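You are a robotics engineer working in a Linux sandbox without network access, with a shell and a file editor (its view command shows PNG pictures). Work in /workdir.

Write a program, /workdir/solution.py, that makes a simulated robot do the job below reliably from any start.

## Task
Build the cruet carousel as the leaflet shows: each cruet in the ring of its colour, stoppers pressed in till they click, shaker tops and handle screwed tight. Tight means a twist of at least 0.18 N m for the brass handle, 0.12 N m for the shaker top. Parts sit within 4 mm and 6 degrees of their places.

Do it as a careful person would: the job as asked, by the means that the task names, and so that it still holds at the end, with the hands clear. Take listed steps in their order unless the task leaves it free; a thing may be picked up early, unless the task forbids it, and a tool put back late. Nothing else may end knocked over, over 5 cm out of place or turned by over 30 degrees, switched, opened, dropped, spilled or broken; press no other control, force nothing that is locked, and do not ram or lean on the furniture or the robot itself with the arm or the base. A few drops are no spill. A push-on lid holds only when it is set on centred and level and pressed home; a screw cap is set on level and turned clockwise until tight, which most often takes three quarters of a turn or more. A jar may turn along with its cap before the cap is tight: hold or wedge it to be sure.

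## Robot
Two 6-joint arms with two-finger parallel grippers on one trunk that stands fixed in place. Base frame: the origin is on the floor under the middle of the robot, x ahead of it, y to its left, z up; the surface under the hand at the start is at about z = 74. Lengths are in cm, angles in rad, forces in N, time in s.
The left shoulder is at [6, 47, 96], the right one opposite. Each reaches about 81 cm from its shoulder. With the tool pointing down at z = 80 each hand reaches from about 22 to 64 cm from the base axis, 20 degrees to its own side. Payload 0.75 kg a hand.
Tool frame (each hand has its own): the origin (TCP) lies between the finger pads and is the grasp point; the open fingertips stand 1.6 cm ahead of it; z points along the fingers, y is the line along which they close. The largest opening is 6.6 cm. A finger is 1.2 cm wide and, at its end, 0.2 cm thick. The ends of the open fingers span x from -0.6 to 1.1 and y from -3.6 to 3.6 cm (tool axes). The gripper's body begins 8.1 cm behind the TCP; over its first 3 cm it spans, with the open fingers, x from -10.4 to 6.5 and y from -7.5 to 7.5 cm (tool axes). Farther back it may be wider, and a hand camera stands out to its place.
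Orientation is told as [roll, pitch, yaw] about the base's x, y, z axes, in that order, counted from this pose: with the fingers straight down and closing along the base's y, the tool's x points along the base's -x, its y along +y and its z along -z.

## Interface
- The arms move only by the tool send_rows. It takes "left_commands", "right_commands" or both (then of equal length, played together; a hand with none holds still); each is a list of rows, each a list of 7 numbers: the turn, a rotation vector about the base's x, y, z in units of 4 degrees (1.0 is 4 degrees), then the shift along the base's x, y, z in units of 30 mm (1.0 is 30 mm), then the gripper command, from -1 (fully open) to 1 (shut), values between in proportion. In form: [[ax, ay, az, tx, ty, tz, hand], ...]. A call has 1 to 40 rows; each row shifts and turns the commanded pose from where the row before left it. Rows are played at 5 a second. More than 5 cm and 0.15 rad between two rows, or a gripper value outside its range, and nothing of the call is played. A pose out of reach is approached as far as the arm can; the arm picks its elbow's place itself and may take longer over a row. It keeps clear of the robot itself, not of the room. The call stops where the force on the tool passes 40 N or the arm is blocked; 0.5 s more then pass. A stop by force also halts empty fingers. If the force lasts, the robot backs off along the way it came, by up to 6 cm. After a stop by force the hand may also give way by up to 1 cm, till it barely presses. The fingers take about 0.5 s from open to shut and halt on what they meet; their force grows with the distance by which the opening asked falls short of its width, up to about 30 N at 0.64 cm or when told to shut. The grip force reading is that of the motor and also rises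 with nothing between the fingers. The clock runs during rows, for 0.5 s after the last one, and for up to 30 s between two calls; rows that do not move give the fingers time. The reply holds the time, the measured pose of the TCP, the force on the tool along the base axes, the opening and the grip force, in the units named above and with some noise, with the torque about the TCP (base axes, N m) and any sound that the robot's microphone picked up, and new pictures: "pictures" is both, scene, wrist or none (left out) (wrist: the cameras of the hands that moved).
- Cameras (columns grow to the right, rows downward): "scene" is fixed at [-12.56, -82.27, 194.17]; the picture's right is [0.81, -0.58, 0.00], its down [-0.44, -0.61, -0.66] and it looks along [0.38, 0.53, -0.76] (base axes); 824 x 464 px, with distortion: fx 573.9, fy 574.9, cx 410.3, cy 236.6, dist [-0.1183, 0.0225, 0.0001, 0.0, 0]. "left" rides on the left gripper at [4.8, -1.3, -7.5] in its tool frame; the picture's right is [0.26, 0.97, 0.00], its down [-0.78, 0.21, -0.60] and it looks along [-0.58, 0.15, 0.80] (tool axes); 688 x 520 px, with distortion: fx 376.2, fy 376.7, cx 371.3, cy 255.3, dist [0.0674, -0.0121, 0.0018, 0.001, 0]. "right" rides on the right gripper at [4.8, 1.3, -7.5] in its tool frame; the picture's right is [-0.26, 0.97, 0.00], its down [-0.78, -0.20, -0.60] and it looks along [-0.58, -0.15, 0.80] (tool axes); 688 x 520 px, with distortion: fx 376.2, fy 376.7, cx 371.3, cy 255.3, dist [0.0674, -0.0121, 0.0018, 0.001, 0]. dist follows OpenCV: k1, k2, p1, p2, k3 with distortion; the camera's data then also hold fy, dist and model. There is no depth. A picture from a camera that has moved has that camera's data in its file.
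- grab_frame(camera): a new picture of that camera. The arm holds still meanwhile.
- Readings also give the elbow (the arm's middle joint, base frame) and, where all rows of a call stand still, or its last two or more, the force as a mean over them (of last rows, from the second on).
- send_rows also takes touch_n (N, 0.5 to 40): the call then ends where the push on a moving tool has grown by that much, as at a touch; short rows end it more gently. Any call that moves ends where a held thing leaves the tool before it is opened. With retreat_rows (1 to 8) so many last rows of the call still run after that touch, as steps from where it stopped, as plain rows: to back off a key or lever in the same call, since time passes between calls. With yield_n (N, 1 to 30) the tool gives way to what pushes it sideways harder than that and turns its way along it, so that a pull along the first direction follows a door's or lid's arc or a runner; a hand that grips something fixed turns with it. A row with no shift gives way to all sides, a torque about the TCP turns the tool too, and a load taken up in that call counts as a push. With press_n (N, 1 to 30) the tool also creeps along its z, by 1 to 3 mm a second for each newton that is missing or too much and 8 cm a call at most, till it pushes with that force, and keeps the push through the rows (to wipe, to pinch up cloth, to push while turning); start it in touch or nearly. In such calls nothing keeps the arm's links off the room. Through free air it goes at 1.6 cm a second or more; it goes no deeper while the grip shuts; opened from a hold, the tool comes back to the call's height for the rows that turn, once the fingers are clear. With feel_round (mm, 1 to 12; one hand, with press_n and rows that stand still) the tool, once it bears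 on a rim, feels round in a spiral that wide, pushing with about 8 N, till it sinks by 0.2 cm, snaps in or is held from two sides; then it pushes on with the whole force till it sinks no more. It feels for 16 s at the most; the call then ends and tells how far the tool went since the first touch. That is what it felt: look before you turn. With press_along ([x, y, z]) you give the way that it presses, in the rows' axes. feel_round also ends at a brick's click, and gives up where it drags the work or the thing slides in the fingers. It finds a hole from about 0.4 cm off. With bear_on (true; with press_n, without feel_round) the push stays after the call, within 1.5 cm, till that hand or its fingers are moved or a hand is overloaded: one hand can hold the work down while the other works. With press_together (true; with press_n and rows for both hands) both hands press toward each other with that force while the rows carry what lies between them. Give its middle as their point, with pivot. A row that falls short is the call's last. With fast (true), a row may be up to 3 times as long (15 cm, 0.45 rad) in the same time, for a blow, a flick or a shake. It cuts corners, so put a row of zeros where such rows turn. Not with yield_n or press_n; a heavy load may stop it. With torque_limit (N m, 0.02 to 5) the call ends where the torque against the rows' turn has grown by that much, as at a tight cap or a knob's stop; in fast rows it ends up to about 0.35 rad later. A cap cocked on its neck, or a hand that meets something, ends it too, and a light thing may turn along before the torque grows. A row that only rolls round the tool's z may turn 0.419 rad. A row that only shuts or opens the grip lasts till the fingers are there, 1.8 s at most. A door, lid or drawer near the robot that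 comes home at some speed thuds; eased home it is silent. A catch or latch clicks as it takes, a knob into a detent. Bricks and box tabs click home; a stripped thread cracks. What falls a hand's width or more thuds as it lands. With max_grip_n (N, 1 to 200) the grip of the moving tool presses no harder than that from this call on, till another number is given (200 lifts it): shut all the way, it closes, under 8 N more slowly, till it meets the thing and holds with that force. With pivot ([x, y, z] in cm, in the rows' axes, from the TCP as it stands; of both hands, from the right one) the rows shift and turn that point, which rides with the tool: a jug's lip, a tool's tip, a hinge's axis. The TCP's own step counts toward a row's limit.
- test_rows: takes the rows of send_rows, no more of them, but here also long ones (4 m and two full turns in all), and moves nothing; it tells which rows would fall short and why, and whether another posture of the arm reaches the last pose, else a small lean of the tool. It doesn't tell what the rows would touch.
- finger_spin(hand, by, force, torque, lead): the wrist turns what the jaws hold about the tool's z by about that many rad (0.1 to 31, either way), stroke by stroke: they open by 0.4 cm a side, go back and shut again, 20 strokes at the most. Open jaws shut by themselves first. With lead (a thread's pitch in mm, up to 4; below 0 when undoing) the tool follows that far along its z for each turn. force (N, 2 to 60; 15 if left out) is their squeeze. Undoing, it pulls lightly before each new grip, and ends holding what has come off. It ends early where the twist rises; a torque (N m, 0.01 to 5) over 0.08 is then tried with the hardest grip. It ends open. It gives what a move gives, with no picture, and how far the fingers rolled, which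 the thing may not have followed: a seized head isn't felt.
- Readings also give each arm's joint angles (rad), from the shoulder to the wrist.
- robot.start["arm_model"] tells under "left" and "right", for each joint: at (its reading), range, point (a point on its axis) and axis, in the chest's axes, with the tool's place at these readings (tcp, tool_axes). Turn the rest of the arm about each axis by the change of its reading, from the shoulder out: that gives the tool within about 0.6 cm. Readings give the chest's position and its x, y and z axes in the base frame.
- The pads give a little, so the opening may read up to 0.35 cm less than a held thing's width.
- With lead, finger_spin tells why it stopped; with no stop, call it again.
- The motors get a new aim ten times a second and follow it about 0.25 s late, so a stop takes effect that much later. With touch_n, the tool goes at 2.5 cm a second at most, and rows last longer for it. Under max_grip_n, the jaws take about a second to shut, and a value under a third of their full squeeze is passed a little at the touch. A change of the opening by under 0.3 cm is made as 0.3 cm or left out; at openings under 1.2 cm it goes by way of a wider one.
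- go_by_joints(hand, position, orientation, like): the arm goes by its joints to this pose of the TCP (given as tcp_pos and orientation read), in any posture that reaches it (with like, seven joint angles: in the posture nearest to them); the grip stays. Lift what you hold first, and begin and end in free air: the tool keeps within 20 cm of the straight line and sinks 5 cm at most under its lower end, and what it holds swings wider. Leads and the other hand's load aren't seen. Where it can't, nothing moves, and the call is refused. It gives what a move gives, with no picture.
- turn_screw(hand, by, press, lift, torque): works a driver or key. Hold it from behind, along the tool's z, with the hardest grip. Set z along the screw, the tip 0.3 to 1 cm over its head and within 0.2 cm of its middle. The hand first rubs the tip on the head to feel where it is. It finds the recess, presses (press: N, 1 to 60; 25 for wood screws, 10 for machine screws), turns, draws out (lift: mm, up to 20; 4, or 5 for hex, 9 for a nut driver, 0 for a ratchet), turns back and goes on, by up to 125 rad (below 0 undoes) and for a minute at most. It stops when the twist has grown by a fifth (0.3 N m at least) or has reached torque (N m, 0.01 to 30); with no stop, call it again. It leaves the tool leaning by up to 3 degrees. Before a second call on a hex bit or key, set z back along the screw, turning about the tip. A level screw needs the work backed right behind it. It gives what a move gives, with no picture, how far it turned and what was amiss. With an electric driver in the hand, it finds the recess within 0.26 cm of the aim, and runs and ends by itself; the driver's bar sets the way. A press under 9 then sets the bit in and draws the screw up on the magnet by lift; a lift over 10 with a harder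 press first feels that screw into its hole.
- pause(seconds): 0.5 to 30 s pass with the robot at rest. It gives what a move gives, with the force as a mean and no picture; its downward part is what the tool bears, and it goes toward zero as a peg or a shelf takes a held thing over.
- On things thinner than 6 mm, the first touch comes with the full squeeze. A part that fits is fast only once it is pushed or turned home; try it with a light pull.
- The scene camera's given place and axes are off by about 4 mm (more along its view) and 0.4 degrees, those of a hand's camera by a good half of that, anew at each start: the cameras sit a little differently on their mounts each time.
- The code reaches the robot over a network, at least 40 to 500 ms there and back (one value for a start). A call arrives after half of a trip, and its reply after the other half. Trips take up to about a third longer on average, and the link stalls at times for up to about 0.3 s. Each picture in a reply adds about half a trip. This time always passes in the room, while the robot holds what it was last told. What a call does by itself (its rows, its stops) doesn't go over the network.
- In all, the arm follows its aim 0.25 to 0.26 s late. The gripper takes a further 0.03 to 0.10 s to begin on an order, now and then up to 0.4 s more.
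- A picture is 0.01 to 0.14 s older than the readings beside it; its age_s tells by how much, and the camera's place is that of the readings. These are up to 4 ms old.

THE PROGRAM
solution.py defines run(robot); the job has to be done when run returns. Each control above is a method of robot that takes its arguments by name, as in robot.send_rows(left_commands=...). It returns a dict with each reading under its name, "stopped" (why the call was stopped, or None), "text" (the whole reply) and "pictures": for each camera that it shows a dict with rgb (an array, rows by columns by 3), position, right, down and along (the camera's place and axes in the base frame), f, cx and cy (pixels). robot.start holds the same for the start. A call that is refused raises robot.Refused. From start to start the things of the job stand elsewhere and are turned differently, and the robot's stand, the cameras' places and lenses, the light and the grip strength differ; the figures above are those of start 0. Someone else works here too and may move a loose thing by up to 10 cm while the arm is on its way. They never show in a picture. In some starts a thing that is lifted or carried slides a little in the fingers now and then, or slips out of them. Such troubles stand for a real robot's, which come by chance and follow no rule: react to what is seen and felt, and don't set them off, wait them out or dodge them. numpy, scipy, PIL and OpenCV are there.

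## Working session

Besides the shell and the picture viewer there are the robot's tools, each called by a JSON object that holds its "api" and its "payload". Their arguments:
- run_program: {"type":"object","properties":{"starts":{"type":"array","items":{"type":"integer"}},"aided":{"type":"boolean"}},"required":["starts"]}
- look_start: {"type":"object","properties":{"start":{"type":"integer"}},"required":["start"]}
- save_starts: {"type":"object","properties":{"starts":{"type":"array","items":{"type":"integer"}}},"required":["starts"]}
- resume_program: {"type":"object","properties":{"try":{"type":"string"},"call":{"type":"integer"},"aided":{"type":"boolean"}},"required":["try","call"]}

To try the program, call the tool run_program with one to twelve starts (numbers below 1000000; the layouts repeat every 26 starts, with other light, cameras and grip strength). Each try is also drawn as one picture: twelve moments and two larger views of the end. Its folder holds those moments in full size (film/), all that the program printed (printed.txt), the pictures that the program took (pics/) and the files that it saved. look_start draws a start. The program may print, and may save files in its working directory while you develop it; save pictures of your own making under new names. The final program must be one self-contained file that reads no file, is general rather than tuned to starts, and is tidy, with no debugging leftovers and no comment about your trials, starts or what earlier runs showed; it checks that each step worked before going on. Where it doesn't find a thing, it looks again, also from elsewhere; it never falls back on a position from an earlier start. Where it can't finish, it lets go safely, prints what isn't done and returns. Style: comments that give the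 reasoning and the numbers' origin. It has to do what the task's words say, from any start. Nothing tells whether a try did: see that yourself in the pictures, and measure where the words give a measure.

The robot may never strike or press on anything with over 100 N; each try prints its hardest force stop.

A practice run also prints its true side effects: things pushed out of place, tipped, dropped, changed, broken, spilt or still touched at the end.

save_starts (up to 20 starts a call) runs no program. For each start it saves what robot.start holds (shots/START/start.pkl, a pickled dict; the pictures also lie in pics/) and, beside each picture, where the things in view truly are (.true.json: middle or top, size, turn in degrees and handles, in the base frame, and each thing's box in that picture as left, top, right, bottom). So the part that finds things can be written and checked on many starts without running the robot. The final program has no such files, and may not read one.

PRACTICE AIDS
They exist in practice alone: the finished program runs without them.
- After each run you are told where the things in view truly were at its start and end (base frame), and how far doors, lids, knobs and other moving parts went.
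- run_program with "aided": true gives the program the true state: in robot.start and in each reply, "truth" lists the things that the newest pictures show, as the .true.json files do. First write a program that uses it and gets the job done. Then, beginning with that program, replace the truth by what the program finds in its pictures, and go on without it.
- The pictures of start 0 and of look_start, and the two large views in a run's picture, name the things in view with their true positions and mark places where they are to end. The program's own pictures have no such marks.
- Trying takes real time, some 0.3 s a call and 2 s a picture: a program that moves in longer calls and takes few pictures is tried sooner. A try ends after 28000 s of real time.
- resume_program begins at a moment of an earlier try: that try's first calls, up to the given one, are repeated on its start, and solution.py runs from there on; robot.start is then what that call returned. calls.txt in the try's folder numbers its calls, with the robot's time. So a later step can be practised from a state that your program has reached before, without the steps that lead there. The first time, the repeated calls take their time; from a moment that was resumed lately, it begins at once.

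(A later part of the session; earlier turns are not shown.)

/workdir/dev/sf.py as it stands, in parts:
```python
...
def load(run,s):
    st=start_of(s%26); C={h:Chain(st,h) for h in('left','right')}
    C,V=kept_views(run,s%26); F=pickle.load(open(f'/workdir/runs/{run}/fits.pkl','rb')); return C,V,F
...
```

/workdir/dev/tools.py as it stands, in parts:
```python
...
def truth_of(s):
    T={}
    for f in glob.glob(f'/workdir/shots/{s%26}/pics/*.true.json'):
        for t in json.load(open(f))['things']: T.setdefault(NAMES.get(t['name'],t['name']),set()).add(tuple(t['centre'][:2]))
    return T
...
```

```bash
cd /workdir && cat dev/t20.py dev/t24.py dev/t25.py dev/t17.py dev/t33.py dev/t34.py dev/mkcache.py dev/sf.py dev/devrun.py dev/mont.py; ls runs; ls runs/024*
```

```text
from tools import *
R={}
for s in SS:
    C,V,K=stage3(s); K=K[:3]; T=truth_of(s); t1=time.time()
    ch=Chart(V,(15,-66),(84,64))
    for k,n in(('chilli',1),('salt',2),('soy',2),('handle',1),('lid',1),('top',2),('collar',1),('stopper',2),('ball',6)):
        L=[]
        for t in candidates(ch,k,TRAY,K,n+4):
            sh=fit(t,V,K,(.3,.3,0,0,0,0),(4,2,2)); L.append((sh,t))
        L.sort(key=lambda x:-x[0]); K+=[t for _,t in L[:n]]
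        R.setdefault(k,[]).append((s,[(sh,t.colour(V,K),t.pose.p) for sh,t in L],n))
    R.setdefault('rings',[]).append([K[2].colour(V,K,i) for i in range(6)]+[K[0].colour(V,K),K[1].colour(V,K)])
    print(s,'%.1f'%(time.time()-t1),end=' ')
print()
for k,v in R.items():
    if k=='rings':
        for x in v[:4]: print(*x)
        continue
    print(k)
    for s,L,n in v: print('  ',s,' '.join('%.2f'%x[0] for x in L[:n]),'|',' '.join('%.2f'%x[0] for x in L[n:n+2]),*[x[1] for x in L[:min(n,2)]],'| next',L[n][1] if len(L)>n else '')
from tools import *
ims=[]
for s,(u,w) in ((3,(555,363)),(10,(1534-939,394)),(18,(543,906-477)),(20,(740,1350-954))):
    C,V,K=stage3(s); c=np.array([82-w*.13,60-u*.13,75.1])
    W=sorted([v for v in V if v.in_sight(c[None]).all()],key=lambda v:np.linalg.norm(v.pose.p-c))[:2]
    for v in W:
        g=np.arange(-3,3,1/60); X,Y=np.meshgrid(-g,-g,indexing='ij'); P=np.stack([c[0]+X,c[1]+Y,0*X+75.0],-1)
        im=cv2.remap(bright(v.rgb),v.project(P).astype(np.float32),None,cv2.INTER_CUBIC)
        for k in range(0,360,60): im[k,:12]=(0,0,255); im[:12,k]=(0,0,255)
        cv2.putText(im,str(np.round(v.pose.p-c)),(5,350),0,.5,(0,0,255),1); ims.append(im)
cv2.imwrite('/workdir/v/a.png',mont(ims,4))
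from tools import *
for s in (0,9):
    O=pickle.load(open(f'../runs/008_start{s}/out.pkl','rb')); ch=Chain(start_of(s),'right')
    P0=Pose(O[0][2],O[0][3]); c0=O[0][1]
    print('start',s)
    R=[]
    for tag,c,p,Rm,q,F,T in O:
        qc=ch.solve(P0.moved(c-c0)); J=ch.jacobian(q); tau=J[:3].T@np.array(F)/100+J[3:].T@np.array(T)
        R.append(np.r_[np.degrees(qc-q),tau])
    R=np.array(R)
    for tag in('z','y','rep','off','deg','vert'):
        X=R[[o[0]==tag for o in O]]; print(tag,'lead',X[:,:6].mean(0),'sd',X[:,:6].std(0).round(3),'tau',X[:,6:].mean(0),'sd',X[:,6:].std(0))
    print('corr',[round(np.corrcoef(R[:,j],R[:,6+j])[0,1],2) for j in range(6)],'slope',[round(np.polyfit(R[:,j],R[:,6+j],1)[0],2) for j in range(6)])
    if s==0:
        for o,r in list(zip(O,R))[22:52]: print(o[0],np.degrees(o[4]-O[22][4]),r[:6],r[6:])
from tools import *
import lib
# extended error model: 12 + give(5) + backlash(5) + focal
NE=24
def joint_error(self,q,load=0.0):
    t=self.torques(q,load); return self.errors[:6]+self.errors[12:18]*t+self.errors[18:24]*np.tanh(t/0.03)
Chain.joint_error=joint_error
def by_errors(self):
    J=self.chain.jacobian(self.q+self.chain.errors[:6],self.pose.p); t=self.chain.torques(self.q,0)
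    return np.c_[J,np.kron(np.eye(2),self.pose.R),J*t,J*np.tanh(t/0.03)]
View.by_errors=by_errors
import inspect
exec(inspect.getsource(lib.feature_equations).replace('12','NE'))
def system(V,ch,tr,K,T,reach):
    H,g,follow,share=feature_equations(V,ch,tr,1.5); sols=[];cost=0;cnt=0
    for t in K:
        rows=[np.zeros((0,len(g)+4))]
        for v in V:
            J,o,w,P=edge_equations(t,v,K,reach); B=np.zeros((len(J),len(g))); f=NE*ch.index(v.chain)
            B[:,f:f+NE]=-np.c_[J[:,:3],np.cross(P-v.pose.p,J[:,:3])]@v.by_errors(); cost+=w.sum();cnt+=len(w)
            w=w*40/(40+w.sum())/.25; rows.append(np.c_[J[:,[0,1,5]],B,-o]*np.sqrt(w)[:,None])
        A=np.concatenate(rows)
        if T:
            tt=np.array(list(T[t.kind])); tt=tt[np.hypot(*(tt-t.pose.p[:2]).T).argmin()]
            X=np.zeros((2,A.shape[1])); X[0,0]=X[1,1]=1; X[:,-1]=t.pose.p[:2]-tt; A=np.r_[A,X/0.01]
        N=A.T@A; s=np.linalg.solve(N[:3,:3]+np.diag([1,1,100.]),N[:3,3:]); N=N[3:,3:]-N[3:,:3]@s
        H,g=H+N[:-1,:-1],g+N[:-1,-1]; sols.append(s)
    return H,g,follow,sols,share,cost/cnt
def load(s):
    C,V=kept_views(f'009_start{s}',s) if False else (None,None)
    st=start_of(s); C={h:Chain(st,h) for h in('left','right')}
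    E,KK=pickle.load(open(f'/workdir/runs/009_start{s}/stage2.pkl','rb'))
    for h in C: C[h].errors=np.r_[E[h][0],np.zeros(12)]
    V=kept_views(f'009_start{s}',s,C)[1]; tr=pickle.load(open(f'/workdir/runs/009_start{s}/tracks.pkl','rb'))
    for it in range(8): feature_equations(V,list(C.values()),tr,max(1.5,40*.5**it))[2](np.zeros(2*NE))
    return C,V,tr,[Thing(k,Pose(p,R)) for k,p,R in KK]
def solve(s,extra,mean,useT,n=8):
    C,V,tr,K=load(s); ch=list(C.values()); T=truth_of(s)
    sp=np.tile(np.r_[Chain.SPREAD,np.radians(extra)+1e-7],2); mu=np.tile(np.r_[np.zeros(12),np.radians(mean)],2)
    for it in range(n):
        H,g,fol,sols,sh,c=system(V,ch,tr,K,T if useT else None,max(2,6-it))
        x=np.r_[ch[0].errors,ch[1].errors]; H=H+np.diag(sp**-2); d=-np.linalg.solve(H,g+(x-mu)/sp**2); fol(d)
        for t,so in zip(K,sols): a=-so@np.r_[d,1]; t.pose=t.pose.moved(np.r_[a[:2],0,0,0,a[2]])
        for i,cc in enumerate(ch): cc.errors+=d[NE*i:NE*i+NE]
        for v in V: v.update()
    sd=np.sqrt(np.diag(np.linalg.inv(H)))
    return ch,K,T,sh,c,sd
if __name__=='__main__':
  for s in SS[:7]:
    ch,K,T,sh,c,sd=solve(s,[0,.3,.5,2,2,2,0,0,0,.5,.5,.5],np.zeros(12),True)
    print(s,'%.3f %.3f'%(sh,c))
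    for cc in ch: print('  ',np.degrees(cc.errors[:6]),cc.errors[6:9],np.degrees(cc.errors[13:18]),np.degrees(cc.errors[21:]))
  print(np.degrees(sd[:6]),sd[6:9],np.degrees(sd[13:18]),np.degrees(sd[21:24]))
from tools import *
ims=[]
for s in(10,18,20):
    C,V,K=stage3(s); ch=Chart(V,(15,-66),(84,64),.2); P=ch.points(0)
    tr=find_plate(ch,(16.7,15.5),1.5,75.2,(P[...,1]-K[0].pose.p[1])>15)[1]
    sc,st=find_plate(ch,(1.6,13.5),0,75.05,tr.outside(P)<0); print(s,sc,st.pose.p)
    for k in range(6):
        c=st.pose.apply([0,(k-2.5)*4.6,.45]); vs=[v for v in V if v.in_sight(c[None])[0] and v.may_show(c,1)]; vs.sort(key=lambda v:np.linalg.norm(v.pose.p-c))
        t=Thing('ball',Pose(c-UP)); sh=fit([([t],(.2,.2,0,0,0,0))],V,K,(4,2,2))[t]; print(len(vs),'%.2f'%sh,(t.pose.p-c)[:2],end=' | ')
        for v in (vs+vs)[:2]: ims.append(zoom(v,c,1.9,115,[t] if v is vs[0] else []))
    print()
cv2.imwrite('../v/a.png',mont(ims,12))
from tools import *
ims=[]
for s in(1,24,18):
    C,V,K=stage3(s); T=truth_of(s); print(s,'gauge',K[0].pose.p[:2]-list(T['foot'])[0])
    for v in V:
        P=np.array([[20,y,83.3] for y in np.arange(-40,40,1.)]); ok=v.in_sight(P)
        if ok.sum()>4 and s!=18:
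            im=bright(v.rgb,.5)
            for x,col in((18,(0,255,0)),(20,(255,0,255))):
                P[:,0]=x
                for q in v.project(P): cv2.circle(im,(int(q[0]),int(q[1])),2,col,-1)
            ims.append(cv2.resize(upright(im),None,fx=.5,fy=.5,interpolation=cv2.INTER_AREA)); print('  cam',v.pose.p)
    tr=pickle.load(open(f'/workdir/runs/009_start{s}/tracks.pkl','rb')); calibrate(V,list(C.values()),tr,K,3); P=tr[4]; H=P[P[:,2]>76]
    im=np.full((260,344,3),255,np.uint8)
    for p in H: cv2.circle(im,(int(172-p[1]*2.6),int(260-(p[0]-10)*2.6)),1,tuple(int(c) for c in cv2.applyColorMap(np.uint8([[min(255,(p[2]-76)*12)]]),cv2.COLORMAP_JET)[0,0]),-1)
    ims.append(im); far=H[H[:,0]>K[2].pose.p[0]+15]; print('  far pts',len(far),'zmax',np.sort(far[:,2])[-5:])
cv2.imwrite('../v/a.png',mont(ims,4))
from tools import *
for s in map(int,sys.argv[1:]):
    C,V,K=stage3(s); K=K[:3]; N=[t.kind for t in K]
    ch=Chart(V,(15,-66),(84,64))
    for k,n in(('chilli',1),('salt',2),('soy',2),('handle',1),('lid',1),('top',2),('collar',1),('stopper',2),('ball',6)):
        L=[]
        for t in candidates(ch,k,TRAY,K,n+4):
            sh=fit([([t],(.3,.3,0,0,0,0))],V,K,(4,2,2))[t]; L.append((sh,t))
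        L.sort(key=lambda x:-x[0]); L=L[:n]
        if k in('salt','soy'): L.sort(key=lambda x:x[1].colour(V,K)[0])
        for i,(sh,t) in enumerate(L):
            name={'salt':['pepper','salt'],'soy':['soy','vinegar']}[k][i] if k in('salt','soy') else k+(str(i) if n>1 else '')
            K.append(t); N.append(name); print(name,t.pose.p,'%.2f'%sh)
    pickle.dump(({h:(c.errors,c.white) for h,c in C.items()},[(n,n if t.kind in('salt','soy') else t.kind,t.pose.p,t.pose.R) for n,t in zip(N,K)]),open(f'cache{s}.pkl','wb'))
"""sf.py run start i j k ... : overlays of fits"""
from tools import *
def load(run,s):
    st=start_of(s%26); C={h:Chain(st,h) for h in('left','right')}
    C,V=kept_views(run,s%26); F=pickle.load(open(f'/workdir/runs/{run}/fits.pkl','rb')); return C,V,F
def fit_ims(V,f,all=False):
    n,k,T=f; TT=[Thing(kd,Pose(p,R)) for kd,p,R,_ in T]; out=[]
    for v in V[n-k:n]:
        im=bright(v.rgb,.7)
        for t,x in zip(TT,T):
            if x[3] or all:
                for q in v.project(t.outline(v,TT,5.)[0]): cv2.circle(im,(int(round(q[0])),int(round(q[1]))),1,(255,0,255) if x[3] else (255,255,0),-1)
        im=upright(im); cv2.putText(im,f'{n} {v.h[0]} {v.tag}',(5,20),0,.6,(0,255,255),2); out.append(im)
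    return out
if __name__=='__main__':
    run=sys.argv[1]; s=int(run.split('start')[1]); C,V,F=load(run,s)
    if len(sys.argv)==2:
        print(' | '.join(f"{i}:{V[f[0]-1].tag}:"+','.join(x[0] for x in f[2] if x[3]) for i,f in enumerate(F))); sys.exit()
    ims=[im for i in sys.argv[2:] for im in fit_ims(V,F[int(i)])]
    M=mont(ims,2 if len(ims)<=4 else 3)
    if M.shape[1]>1500: M=cv2.resize(M,None,fx=1500/M.shape[1],fy=1500/M.shape[1],interpolation=cv2.INTER_AREA)
    cv2.imwrite('/workdir/v/a.png',M)

import pickle, os, time
np.set_printoptions(precision=2,suppress=True,linewidth=200)
VIEWS=[]
def keep(v,tag,side):
    VIEWS.append(dict(tag=tag,side=side,rgb=v.rgb,read=(v.read.p,v.read.R),focal=v.focal,centre=v.centre,dist=v.dist,q=v.q,tool=(v.read_tool.p,v.read_tool.R),opening=v.opening,errors=v.chain.errors.copy()))
    return v
def dump(): pickle.dump(VIEWS,open('views.pkl','wb'))
def say(arm,tag=''):
    r=arm.link.reply
    print(f"{tag} t={r['t']:.0f} {arm.side[0]} p={arm.pose().p} F={arm.reading('wrist_force')} T={arm.reading('ft_torque')} w={arm.opening} gf={arm.reading('finger_force')} stop={r['stopped']}",[l for l in r['text'].split('\n') if not l.startswith(('left_','right_','chest','t:')) and 'joints allow' not in l and l!=r['stopped']] or '')
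def cam_at(arm,target,dist,yaw,lean):
    R=attitude(yaw,lean); return Pose(np.array(target)-R@(np.array([4.8,1.3 if arm.side=='right' else -1.3,-7.5])+dist*unit(np.array([-4.8,-1.3 if arm.side=='right' else 1.3,10.]))),R)
import cv2, numpy as np, sys
def mont(imgs, cols, scale=1.0):
    imgs=[cv2.resize(i,None,fx=scale,fy=scale,interpolation=cv2.INTER_AREA if scale<1 else cv2.INTER_CUBIC) for i in imgs]
    h=max(i.shape[0] for i in imgs); w=max(i.shape[1] for i in imgs)
    rows=(len(imgs)+cols-1)//cols
    out=np.zeros((rows*h,cols*w,3),np.uint8)
    for k,i in enumerate(imgs):
        r,c=divmod(k,cols); out[r*h:r*h+i.shape[0],c*w:c*w+i.shape[1]]=i
    return out
if __name__=='__main__':
    out=sys.argv[1]; cols=int(sys.argv[2]); sc=float(sys.argv[3])
    imgs=[]
    for f in sys.argv[4:]:
        i=cv2.imread(f); cv2.putText(i,f[-40:],(5,20),0,0.6,(0,255,255),2); imgs.append(i)
    cv2.imwrite(out,mont(imgs,cols,sc))
002_start1
004_start0
005_start0
005_start3
005_start9
006_start0
007_start0
008_start0
008_start9
009_start0
009_start1
009_start10
009_start18
009_start19
009_start20
009_start24
009_start3
009_start4
009_start9
010_start1
011_start1
012_start1
013_start1
014_start1
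015_start1
016_start1
017_start1
018_start1
019_start1
020_start1
020_start24
021_start1
022_start1
023_start1
024_start1
calls.txt
film
film.png
fits.pkl
log.pkl
pics
printed.txt
solution.py
state.pkl
views.pkl
```

View /workdir/start0/pics/000_scene.png

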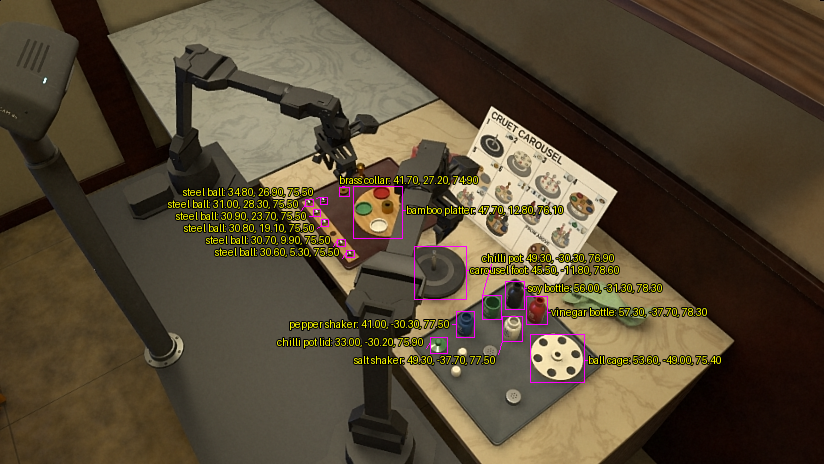

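```bash
cd /workdir && dev/build.sh /dev/null && cd dev && cat t21.py t22.py t23.py t16.py t19.py; python3 -c "
from tools import *
for s in range(26):
    T=truth_of(s); f=np.array(list(T['foot'])[0]) if 'foot' in T else None
    print(s,f,'L %.0f R %.0f'%(np.hypot(f[0]-6,f[1]-47),np.hypot(f[0]-6,f[1]+47)) if f is not None else '', *[(k[:4],np.array(list(T[k])[0]).round().astype(int).tolist()) for k in('platter','cage','soy','vinegar','lid','collar') if k in T])
"; tail -30 ../runs/024_start1/printed.txt
```

```text
from tools import *
ims=[]
for s in (3,10,18,19,20):
    C,V,K=stage3(s); im,cov=mosaic(V,(20,-62),(82,60),76,.13); cv2.putText(im,str(s),(10,30),0,1,(0,255,255),2); ims.append(im)
ims.append(cv2.applyColorMap(np.clip(cov*40,0,255).astype(np.uint8),cv2.COLORMAP_JET))
cv2.imwrite('/workdir/v/a.png',mont(ims,2))
from tools import *
ims=[]
for s,(u,w) in ((3,(555,363)),(10,(1534-939,394)),(18,(543,906-477)),(20,(740,1350-954))):
    C,V,K=stage3(s); c=np.array([82-w*.13,60-u*.13,75.1]); print(c)
    W=sorted([v for v in V if v.in_sight(c[None]).all()],key=lambda v:np.linalg.norm(v.pose.p-c))[:3]
    ims+=[zoom(v,c,4,300) for v in W]+[np.zeros((300,300,3),np.uint8)]*(3-len(W))
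cv2.imwrite('/workdir/v/a.png',mont(ims,6))
from tools import *
C,V,K=stage3(1); K=K[:3]
ch=Chart(V,(15,-66),(84,64))
for k,n in(('chilli',1),('salt',2),('soy',2),('handle',1),('lid',1),('top',2),('collar',1),('stopper',2),('ball',6)):
    L=[]
    for t in candidates(ch,k,TRAY,K,n+4):
        sh=fit(t,V,K,(.3,.3,0,0,0,0),(4,2,2)); L.append((sh,t))
    L.sort(key=lambda x:-x[0]); K+=[t for _,t in L[:n]]
    for sh,t in L[:n]: print(k,t.pose.p,'%.2f'%sh,t.colour(V,K))
for t in K[:3]: print(t.kind,t.pose.p)
print(truth_of(1))
im,cov=mosaic(V,(15,-66),(84,64),TRAY); cv2.imwrite('../v/a.png',im)
from tools import *
ims=[]
for s in SS:
    C,V,tr,sh=survey(s); T=truth_of(s); t1=time.time()
    for c in C.values(): c.white=np.percentile(np.concatenate([v.smooth[::6,::6].reshape(-1,3) for v in V if v.chain is c]),98,axis=0)
    ch=Chart(V,(15,-66),(84,64)); K=[]
    for k in('foot','cage','platter'): K+=candidates(ch,k,TABLE if k=='foot' else TRAY,K,1)
    for k,n in(('chilli',1),('salt',2),('collar',1)): K+=candidates(ch,k,TRAY,K,n)
    for t in K: fit(t,V,K,(.5,.5,0,0,0,.05),(6,4,3))
    sh=calibrate(V,list(C.values()),tr,K,6)
    T['salt']|=T['pepper']
    P=np.array([t.pose.p[:2] for t in K]); Q=np.array([min(T[t.kind],key=lambda q:np.hypot(*(q-t.pose.p[:2]))) for t in K])
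    d=P-Q; A=np.zeros((len(P),2,3)); A[:,0,0]=A[:,1,1]=1; A[:,0,2]=-P[:,1]; A[:,1,2]=P[:,0]-45; x=np.linalg.lstsq(A.reshape(-1,3),d.ravel(),rcond=None)[0]
    print(s,'gauge',x*[10,10,57],'rest mm',np.round(10*(d.ravel()-A.reshape(-1,3)@x),1),'%.2f'%sh,'%.1f s'%(time.time()-t1))
    for c in C.values(): print('    ',np.degrees(c.errors[:6]),c.errors[6:9],np.degrees(c.errors[9:12]),c.errors[12:15],np.degrees(c.errors[15:]))
    pickle.dump(({h:(c.errors,c.white) for h,c in C.items()},[(t.kind,t.pose.p,t.pose.R) for t in K]),open(f'/workdir/runs/009_start{s}/stage3.pkl','wb'))
from t18 import *
for s,big in((1,0),(18,0),(10,0),(3,1),(9,1)):
    D=load(s,big); T=truth_of(s)
    for g in [None,'give','lash','gain','link','focal','tilt','ecc']:
        E,c,e,er,sd=solve(D,T,['base','shift']+([g] if g else []))
        sc=57.3 if g in('give','lash','tilt') else 1 if g=='link' else 100
        print(s,g,'%.0f %.3f'%(c,e),np.abs(er).max().round(1),E[:,[6,7,8,30,31,32]].ravel() if not g else (E[:,G[g][0]]*sc).ravel() if g!='ecc' else '',flush=True)
0 [ 45.5 -11.8] L 71 R 53 ('plat', [48, 13]) ('cage', [54, -49]) ('soy', [56, -31]) ('vine', [57, -38]) ('lid', [33, -30]) ('coll', [42, 27])
1 [36.4 -3.1] L 59 R 53 ('plat', [43, 23]) ('cage', [49, -39]) ('soy', [52, -27]) ('vine', [38, -43]) ('lid', [39, -29]) ('coll', [39, 39])
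2 [44.5 -7.8] L 67 R 55 ('plat', [48, 18]) ('cage', [53, -44]) ('soy', [56, -25]) ('vine', [29, -27]) ('lid', [39, -49]) ('coll', [40, 32])
3 [51.4  6.6] L 61 R 70 ('plat', [58, 33]) ('cage', [64, -29]) ('soy', [67, -10]) ('vine', [67, -18]) ('lid', [51, -18]) ('coll', [46, 47])
4 [49.3 -8.3] L 70 R 58 ('plat', [58, 18]) ('cage', [62, -44]) ('soy', [65, -24]) ('vine', [65, -32]) ('lid', [49, -32]) ('coll', [67, 34])
5 [53.8  1.1] L 66 R 68 ('plat', [58, 28]) ('cage', [64, -34]) ('soy', [58, -15]) ('vine', [67, -23]) ('lid', [44, -18]) ('coll', [58, 43])
6 [ 51.7 -10.5] L 73 R 58 ('plat', [52, 13]) ('cage', [59, -49]) ('soy', [62, -30]) ('vine', [62, -38]) ('lid', [43, -36]) ('coll', [50, 28])
7 [43.7  2.1] L 59 R 62 ('plat', [53, 28]) ('cage', [59, -34]) ('soy', [60, -16]) ('vine', [64, -22]) ('lid', [46, -23]) ('coll', [62, 43])
8 [45.2 -2.3] L 63 R 59 ('plat', [53, 23]) ('cage', [56, -40]) ('soy', [60, -18]) ('vine', [62, -28]) ('lid', [45, -26]) ('coll', [51, 36])
9 [57.4 -5.2] L 73 R 66 ('plat', [63, 18]) ('cage', [69, -44]) ('soy', [72, -27]) ('vine', [72, -33]) ('lid', [53, -34]) ('coll', [61, 34])
10 [50.2  7.5] L 59 R 70 ('plat', [53, 33]) ('cage', [59, -29]) ('soy', [62, -10]) ('vine', [62, -18]) ('lid', [47, -17]) ('coll', [64, 49])
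11 [50.4  8.1] L 59 R 71 ('plat', [58, 33]) ('cage', [64, -29]) ('soy', [52, -34]) ('vine', [67, -18]) ('lid', [49, -18]) ('coll', [52, 49])
12 [51.7 -9.6] L 73 R 59 ('plat', [53, 18]) ('cage', [56, -45]) ('soy', [60, -25]) ('vine', [60, -32]) ('lid', [48, -31]) ('coll', [48, 31])
13 [46.1 -3.2] L 64 R 59 ('plat', [47, 23]) ('cage', [54, -39]) ('soy', [56, -21]) ('vine', [57, -28]) ('lid', [41, -28]) ('coll', [39, 39])
14 [51.8 -8. ] L 72 R 60 ('plat', [58, 18]) ('cage', [62, -45]) ('soy', [66, -26]) ('vine', [67, -33]) ('lid', [56, -32]) ('coll', [53, 32])
15 [50.5 -1.1] L 66 R 64 ('plat', [53, 23]) ('cage', [59, -39]) ('soy', [61, -21]) ('vine', [62, -28]) ('lid', [45, -27]) ('coll', [51, 38])
16 [46.7 -7.1] L 68 R 57 ('plat', [53, 18]) ('cage', [59, -44]) ('soy', [60, -23]) ('vine', [53, -24]) ('lid', [48, -33]) ('coll', [45, 32])
17 [47.9  2.7] L 61 R 65 ('plat', [48, 28]) ('cage', [54, -34]) ('soy', [57, -15]) ('vine', [57, -23]) ('lid', [41, -23]) ('coll', [40, 44])
18 [43.4  8.5] L 54 R 67 ('plat', [48, 33]) ('cage', [54, -29]) ('soy', [57, -10]) ('vine', [57, -18]) ('lid', [41, -18]) ('coll', [51, 49])
19 [59. -5.] L 74 R 68 ('plat', [58, 23]) ('cage', [59, -40]) ('soy', [66, -20]) ('vine', [66, -27]) ('lid', [50, -28]) ('coll', [53, 39])
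20 [ 53.3 -12.6] L 76 R 58 ('plat', [53, 13]) ('cage', [54, -48]) ('soy', [62, -30]) ('vine', [54, -36]) ('lid', [47, -35]) ('coll', [56, 29])
21 [43.9  8. ] L 54 R 67 ('plat', [49, 34]) ('cage', [58, -28]) ('soy', [61, -9]) ('vine', [61, -17]) ('lid', [45, -17]) ('coll', [48, 48])
22 [46.2  0.4] L 62 R 62 ('plat', [47, 29]) ('cage', [54, -34]) ('soy', [57, -15]) ('vine', [32, -39]) ('lid', [41, -23]) ('coll', [41, 44])
23 [46.1 -7.8] L 68 R 56 ('plat', [53, 18]) ('cage', [59, -44]) ('soy', [63, -24]) ('vine', [62, -33]) ('lid', [40, -50]) ('coll', [45, 32])
24 [38.5  2.1] L 55 R 59 ('plat', [48, 28]) ('cage', [54, -34]) ('soy', [57, -16]) ('vine', [56, -24]) ('lid', [41, -23]) ('coll', [44, 44])
25 [ 48.5 -10. ] L 71 R 56 ('plat', [53, 18]) ('cage', [59, -44]) ('soy', [62, -25]) ('vine', [39, -31]) ('lid', [48, -48]) ('coll', [60, 32])
{'b': (-119.0, 79.2), 'p': (21.0, 81.7), 's': (139.0, 84.6)}
6 1.4 0.03 14.5 {'b': (-118.0, 79.2), 'p': (20.0, 81.6), 's': (99.0, 84.5)} 
6 1.2 0.0 14.3 {'b': (-118.0, 79.2), 'p': (19.0, 81.6), 's': (58.0, 84.5)} 
6 0.8 0.05 12.7 {'b': (-119.0, 79.2), 'p': (17.0, 81.6), 's': (18.0, 84.4)} 
6 0.6 0.01 12.7 {'b': (-118.0, 79.2), 'p': (17.0, 81.6), 's': (-22.0, 84.4)} 
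11 -0.3 0.05 22.0 {'b': (-117.0, 79.2), 'p': (16.0, 81.5), 's': (-62.0, 84.3)} 
11 -1.6 0.05 20.2 {'b': (-118.0, 79.2), 'p': (15.0, 81.5), 's': (-102.0, 84.3)} 
11 -2.0 0.0 22.9 {'b': (-119.0, 79.2), 'p': (14.0, 81.5), 's': (-141.0, 84.3)} 
11 -2.3 0.0 21.5 {'b': (-117.0, 79.2), 'p': (14.0, 81.5), 's': (179.0, 84.2)} 
11 0.2 0.03 19.7 {'b': (-119.0, 79.3), 'p': (12.0, 81.5), 's': (139.0, 84.2)} 
11 -0.7 0.09 20.5 {'b': (-121.0, 79.3), 'p': (10.0, 81.5), 's': (99.0, 84.1)} 
11 -1.0 0.07 20.5 {'b': (-121.0, 79.2), 'p': (10.0, 81.5), 's': (59.0, 84.1)} 
11 -1.3 0.1 21.4 {'b': (-120.0, 79.2), 'p': (10.0, 81.5), 's': (19.0, 84.1)} 
16 -0.6 0.1 26.0 {'b': (-118.0, 79.3), 'p': (12.0, 81.5), 's': (-21.0, 84.0)} 
16 -3.8 0.1 24.7 {'b': (-121.0, 79.3), 'p': (6.0, 81.5), 's': (-55.0, 84.0)} 
16 -7.3 0.32 28.5 {'b': (-124.0, 79.2), 'p': (-27.0, 81.5), 's': (-87.0, 84.0)} 
16 -7.3 0.43 36.2 {'b': (-124.0, 79.2), 'p': (-66.0, 81.5), 's': (-127.0, 84.1)} 
16 -4.2 0.19 23.4 {'b': (-126.0, 79.2), 'p': (-95.0, 81.6), 's': (-156.0, 84.1)} 
16 -7.1 0.36 31.0 {'b': (-126.0, 79.2), 'p': (-130.0, 81.6), 's': (169.0, 84.1)} 
16 -6.7 -0.11 2.8 {'b': (-124.0, 79.2), 'p': (-160.0, 81.6), 's': (139.0, 84.1)} 
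16 -7.1 0.12 18.2 {'b': (-124.0, 79.2), 'p': (151.0, 81.6), 's': (90.0, 84.1)} 
21 15.3 -0.02 0.4 {'b': (-126.0, 79.2), 'p': (167.0, 81.6), 's': (106.0, 84.1)} 
21 9.5 0.04 13.1 {'b': (-127.0, 79.3), 'p': (166.0, 81.5), 's': (105.0, 84.0)} 
21 9.3 0.07 21.7 {'b': (-125.0, 79.3), 'p': (167.0, 81.5), 's': (106.0, 84.0)} 
21 9.3 0.18 20.9 {'b': (-126.0, 79.3), 'p': (165.0, 81.5), 's': (104.0, 84.0)} 
```

```bash
cd /workdir && cat dev/ex10.py dev/ex11.py dev/ex12.py; for r in 014 015 016 017; do echo "== $r"; tail -22 runs/${r}_start1/printed.txt | cut -c1-260; done; python3 - <<'E'
import pickle,glob,collections,re
C=collections.Counter()
for f in glob.glob('/workdir/runs/0[12]*/log.pkl'):
    try: L=pickle.load(open(f,'rb'))
    except Exception as e: continue
    for x in L:
        r=x[-1]
        if r.get('stopped'): C['STOP '+re.sub(r'[-\d.]+','#',r['stopped'])]+=1
        for l in r['text'].split('\n'):
            if not l.startswith(('left_','right_','chest','t:')): C[re.sub(r'[-\d.]+','#',l)[:200]]+=1
for k,v in C.most_common(): print(v,k)
print([k for k in L[-1][-1]])
E
```

```text
def go(robot):
    link=Link(robot); B=cached(link,1); a=B.right; out=[]
    for D in(58,50):
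        g=Pose(np.array([6,-47,92.])+D*heading(.9),attitude(.9,.1)); print('left',a.reach_left(g))
        a.approach(g); a.approach(g)
        def rec(tag): out.append((D,tag,a.joints(),a.pose().twist_to(g),a.reading('wrist_force'),link.reply['t']))
        for i in range(8): link.call('pause',seconds=.5); rec('pause')
        for i in range(12): link.send({a:[row(np.zeros(6),-1)]}); rec('zero')
        for i in range(6): link.send({a:[row(np.zeros(6),-1)]*8}); rec('zero8')
        a.approach(g); rows=a.rows_for(a.path_through([a.chain.true_pose(a.run_in(a.joints_for(g),1.5)[0])],4)[:-1]+a.run_in(a.joints_for(g),1.5))
        R=np.array(rows); R[-1,:6]-=R[:,:6].sum(0)
        for i in range(10): link.send({a:R.tolist()}); rec('loop')
        z=np.r_[0,0,1,0,0,0.]
        for i in range(10): link.send({a:[row(z*k,-1) for k in(1,1,0,-.5,-.5,-.4,-.3,-.2,-.1)]}); rec('vert')
    pickle.dump(out,open('out.pkl','wb'))
def stack_of(T): return [T[n] for n in('platter','foot','collar')]
def go(robot):
    B=resumed(robot,'014_start1'); T=B.things; L,R=B.left,B.right; foot=T['foot']; t=T['handle']; B.observer=L; link=B.link
    TAG[0]='screw'; R.held=None
    def height():
        r=B.look(R,[([t],(.03,.03,.3,0,0,0)),(stack_of(T),(.05,.05,.05,0,0,.03))],(8,5,3,2,2)); return '%.2f (%.2f)'%(10*(t.pose.p[2]-T['collar'].pose.p[2]-.8),r[t])
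    def roll(a,n,**o):
        q0=R.joints()[5]; link.send({R:[row(np.r_[0,0,0,0,0,a/n],R.grip)]*n+[row(np.zeros(6),R.grip)]*2},**o); return np.degrees(R.joints()[5]-q0)
    print('h',height())
    R.set_opening(3.6); roll(1.5,4)
    for k in range(12):
        R.set_opening(0,max_grip_n=200); d=roll(-3.0,8,torque_limit=.15); st=link.reply['stopped']
        print(k,'turned %.0f'%d,R.reading('ft_torque'),R.reading('wrist_force'),R.opening,extra(R),'h',height())
        if st: break
        R.set_opening(3.6); roll(3.0,8)
    for k in range(6):
        d=roll(-.05,1); print('more %.1f'%d,R.reading('ft_torque'),R.reading('wrist_force'),R.opening,extra(R))
    print('h',height())
def go(robot):
    B=resumed(robot,'016_start1'); T=B.things; L,R=B.left,B.right; foot=T['foot']; t=T['handle']; B.observer=L; link=B.link
    TAG[0]='screw'; R.held=None
    def roll(a,n,**o):
        q0=R.joints()[5]; link.send({R:[row(np.r_[0,0,0,0,0,a/n],R.grip)]*n+[row(np.zeros(6),R.grip)]*3},**o); return np.degrees(R.joints()[5]-q0)
    R.set_opening(0,max_grip_n=200); tot=0;cmd=0
    for k in range(26):
        a=-.07; d=roll(a,1); tot+=d; cmd-=np.degrees(a); print('%.0f lag %.2f'%(tot,cmd-tot),R.reading('ft_torque')[2],R.opening,extra(R),end=' | ')
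    R.set_opening(3.6); B.look(R,[([t],(.03,.03,.3,0,0,0))]); print(t.pose.p)
== 014
  look handle 0.19 platter 0.48 foot 0.24 collar 0.21 target [0.36 0.71 0.  ] hold [ 0.1  0.1  0.   0.1 -0.2 -0. ] miss [-1.8 -3.1 22.   0.1 -0.1]
  appr [ 2.1 -0.5 19.  -0.4  0.1]  appr [ 0.6  0.9 18.3 -0.1  0.1]  appr [-1.   0.8 19.5 -0.1  0. ]  appr [ 1.1  0.6 17.   0.  -0.2]  appr [ 0.3  0.8 17.   0.  -0.2]
  dip 0.9 [ 2.  -2.2 14.2 -0.3  0.6] F [2.6, -4.2, 9.3] 
  dip 0.4 [ 4.8 -7.2 13.8 -0.9  1.9] F [1.6, -3.7, 10.4] 
  dip 0 [  8.1 -14.4  12.9  -1.6   3.7] F [4.0, -7.4, 13.6] 
handle 0.29 [  8.  -12.7  13.4  -0.9   1.3]
  lower 1.34 [ 1.3 -0.2  9.2  0.  -0.2] F [8.3, -15.1, -2.1] [-0.04, -0.1, -0.02] 
  left handle [32.13 -5.74 82.42] [-0.92  0.13] handle 0.38  t 324
pick handle moved [-0.41 -0.41  0.  ] 0.49 appr [ 0.7  0.6 -1.6] desc [ 0.7 -1.8 -3.7] fin [ 0.5 -0.6  1.3] w 2.49
== 015
h 7.53 (0.43)
0 turned 169 [-0.47, 0.17, 0.04] [0.3, 2.8, 2.6] 2.19  h 6.98 (0.39)
1 turned 169 [-0.5, 0.22, 0.09] [2.3, 6.6, 4.6] 2.22  h 5.97 (0.38)
2 turned 169 [-0.39, 0.06, 0.06] [0.7, 2.4, 1.0] 2.25  h 5.27 (0.38)
3 turned 169 [-0.4, 0.08, 0.07] [1.9, 5.6, 1.5] 2.22  h 4.77 (0.38)
4 turned 169 [-0.49, 0.16, 0.04] [2.8, 6.3, 3.4] 2.25  h 4.02 (0.39)
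5 turned 169 [-0.51, 0.18, 0.07] [0.0, 4.5, 2.7] 2.28  h 3.51 (0.38)
6 turned 169 [-0.52, 0.27, 0.03] [1.0, 7.1, 4.4] 2.31  h 2.69 (0.38)
7 turned 170 [-0.51, 0.25, 0.07] [2.1, 7.1, 3.5] 2.34  h 2.23 (0.37)
8 turned 169 [-0.33, 0.12, 0.07] [1.7, 4.1, 1.4] 2.31  h 1.66 (0.35)
9 turned 169 [-0.45, 0.17, 0.01] [-0.6, 3.0, 5.7] 2.46  h 0.97 (0.36)
10 turned 169 [-0.57, 0.23, 0.08] [2.8, 7.1, 2.3] 2.31  h 0.40 (0.38)
11 turned 169 [-0.39, 0.18, 0.06] [2.1, 5.7, 4.1] 2.46  h -0.07 (0.40)
more 2.7 [0.18, 0.02, 0.01] [-1.2, -1.9, -1.3] 3.54 
more 2.9 [0.21, -0.07, -0.03] [-3.7, -5.7, -1.0] 3.54 
more 2.3 [0.11, -0.1, 0.04] [-1.8, -1.9, -0.3] 3.54 
more 3.4 [0.21, -0.06, -0.01] [0.6, 0.1, -1.2] 3.54 
more 2.5 [0.18, -0.02, 0.02] [0.3, 0.1, -0.8] 3.54 
more 3.2 [0.2, -0.05, 0.02] [0.0, -0.4, -0.5] 3.54 
h 0.51 (0.36)
== 016
3 lag 0.52 0.07 2.49  | 7 lag 0.69 0.04 2.49  | 11 lag 0.88 0.09 2.49  | 16 lag 0.33 0.05 2.49  | 19 lag 0.97 0.06 2.49  | 23 lag 0.89 0.06 2.49  | 27 lag 0.95 0.05 2.49  | 31 lag 0.87 0.08 2.49  | 35 lag 1.00 0.06 2.49  | 39 lag 1.36 0.07 2.49  | 43 lag 1.25 
['stopped', 'text', 't', 'left_tcp_pos', 'left_orientation', 'left_wrist_force', 'left_ft_torque', 'left_grip_width', 'left_finger_force', 'left_joint angles', 'left_elbow', 'right_tcp_pos', 'right_orientation', 'right_wrist_force', 'right_ft_torque', 'right_g
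== 017
2 lag 1.52 0.22 2.49  | 7 lag 1.49 0.23 2.49  | 10 lag 1.83 0.29 2.49  | 14 lag 1.73 0.25 2.49  | 18 lag 1.97 0.27 2.49  | 23 lag 1.53 0.25 2.49  | 27 lag 1.51 0.25 2.49  | 30 lag 2.14 0.31 2.49  | 34 lag 2.57 0.4 2.49  | 37 lag 3.10 0.52 2.49  | 42 lag 2.58 0
520 right joints allow a turn about the tool's z of: [#, #]
157 taken
116 stops so far: #, the hardest at # N
28 left joints allow a turn about the tool's z of: [#, #]
3 STOP stopped in row # (right hand): the force on the tool passed its limit at # N (the readings are from after the stop); the commanded pose is now the measured one
3 stopped in row # (right hand): the force on the tool passed its limit at # N (the readings are from after the stop); the commanded pose is now the measured one
1 heard: snap
['stopped', 'text', 't', 'left_tcp_pos', 'left_orientation', 'left_wrist_force', 'left_ft_torque', 'left_grip_width', 'left_finger_force', 'left_joint angles', 'left_elbow', 'right_tcp_pos', 'right_orientation', 'right_wrist_force', 'right_ft_torque', 'right_grip_width', 'right_finger_force', 'right_joint angles', 'right_elbow', "right joints allow a turn about the tool's z of", 'chest position', 'chest axes']
```

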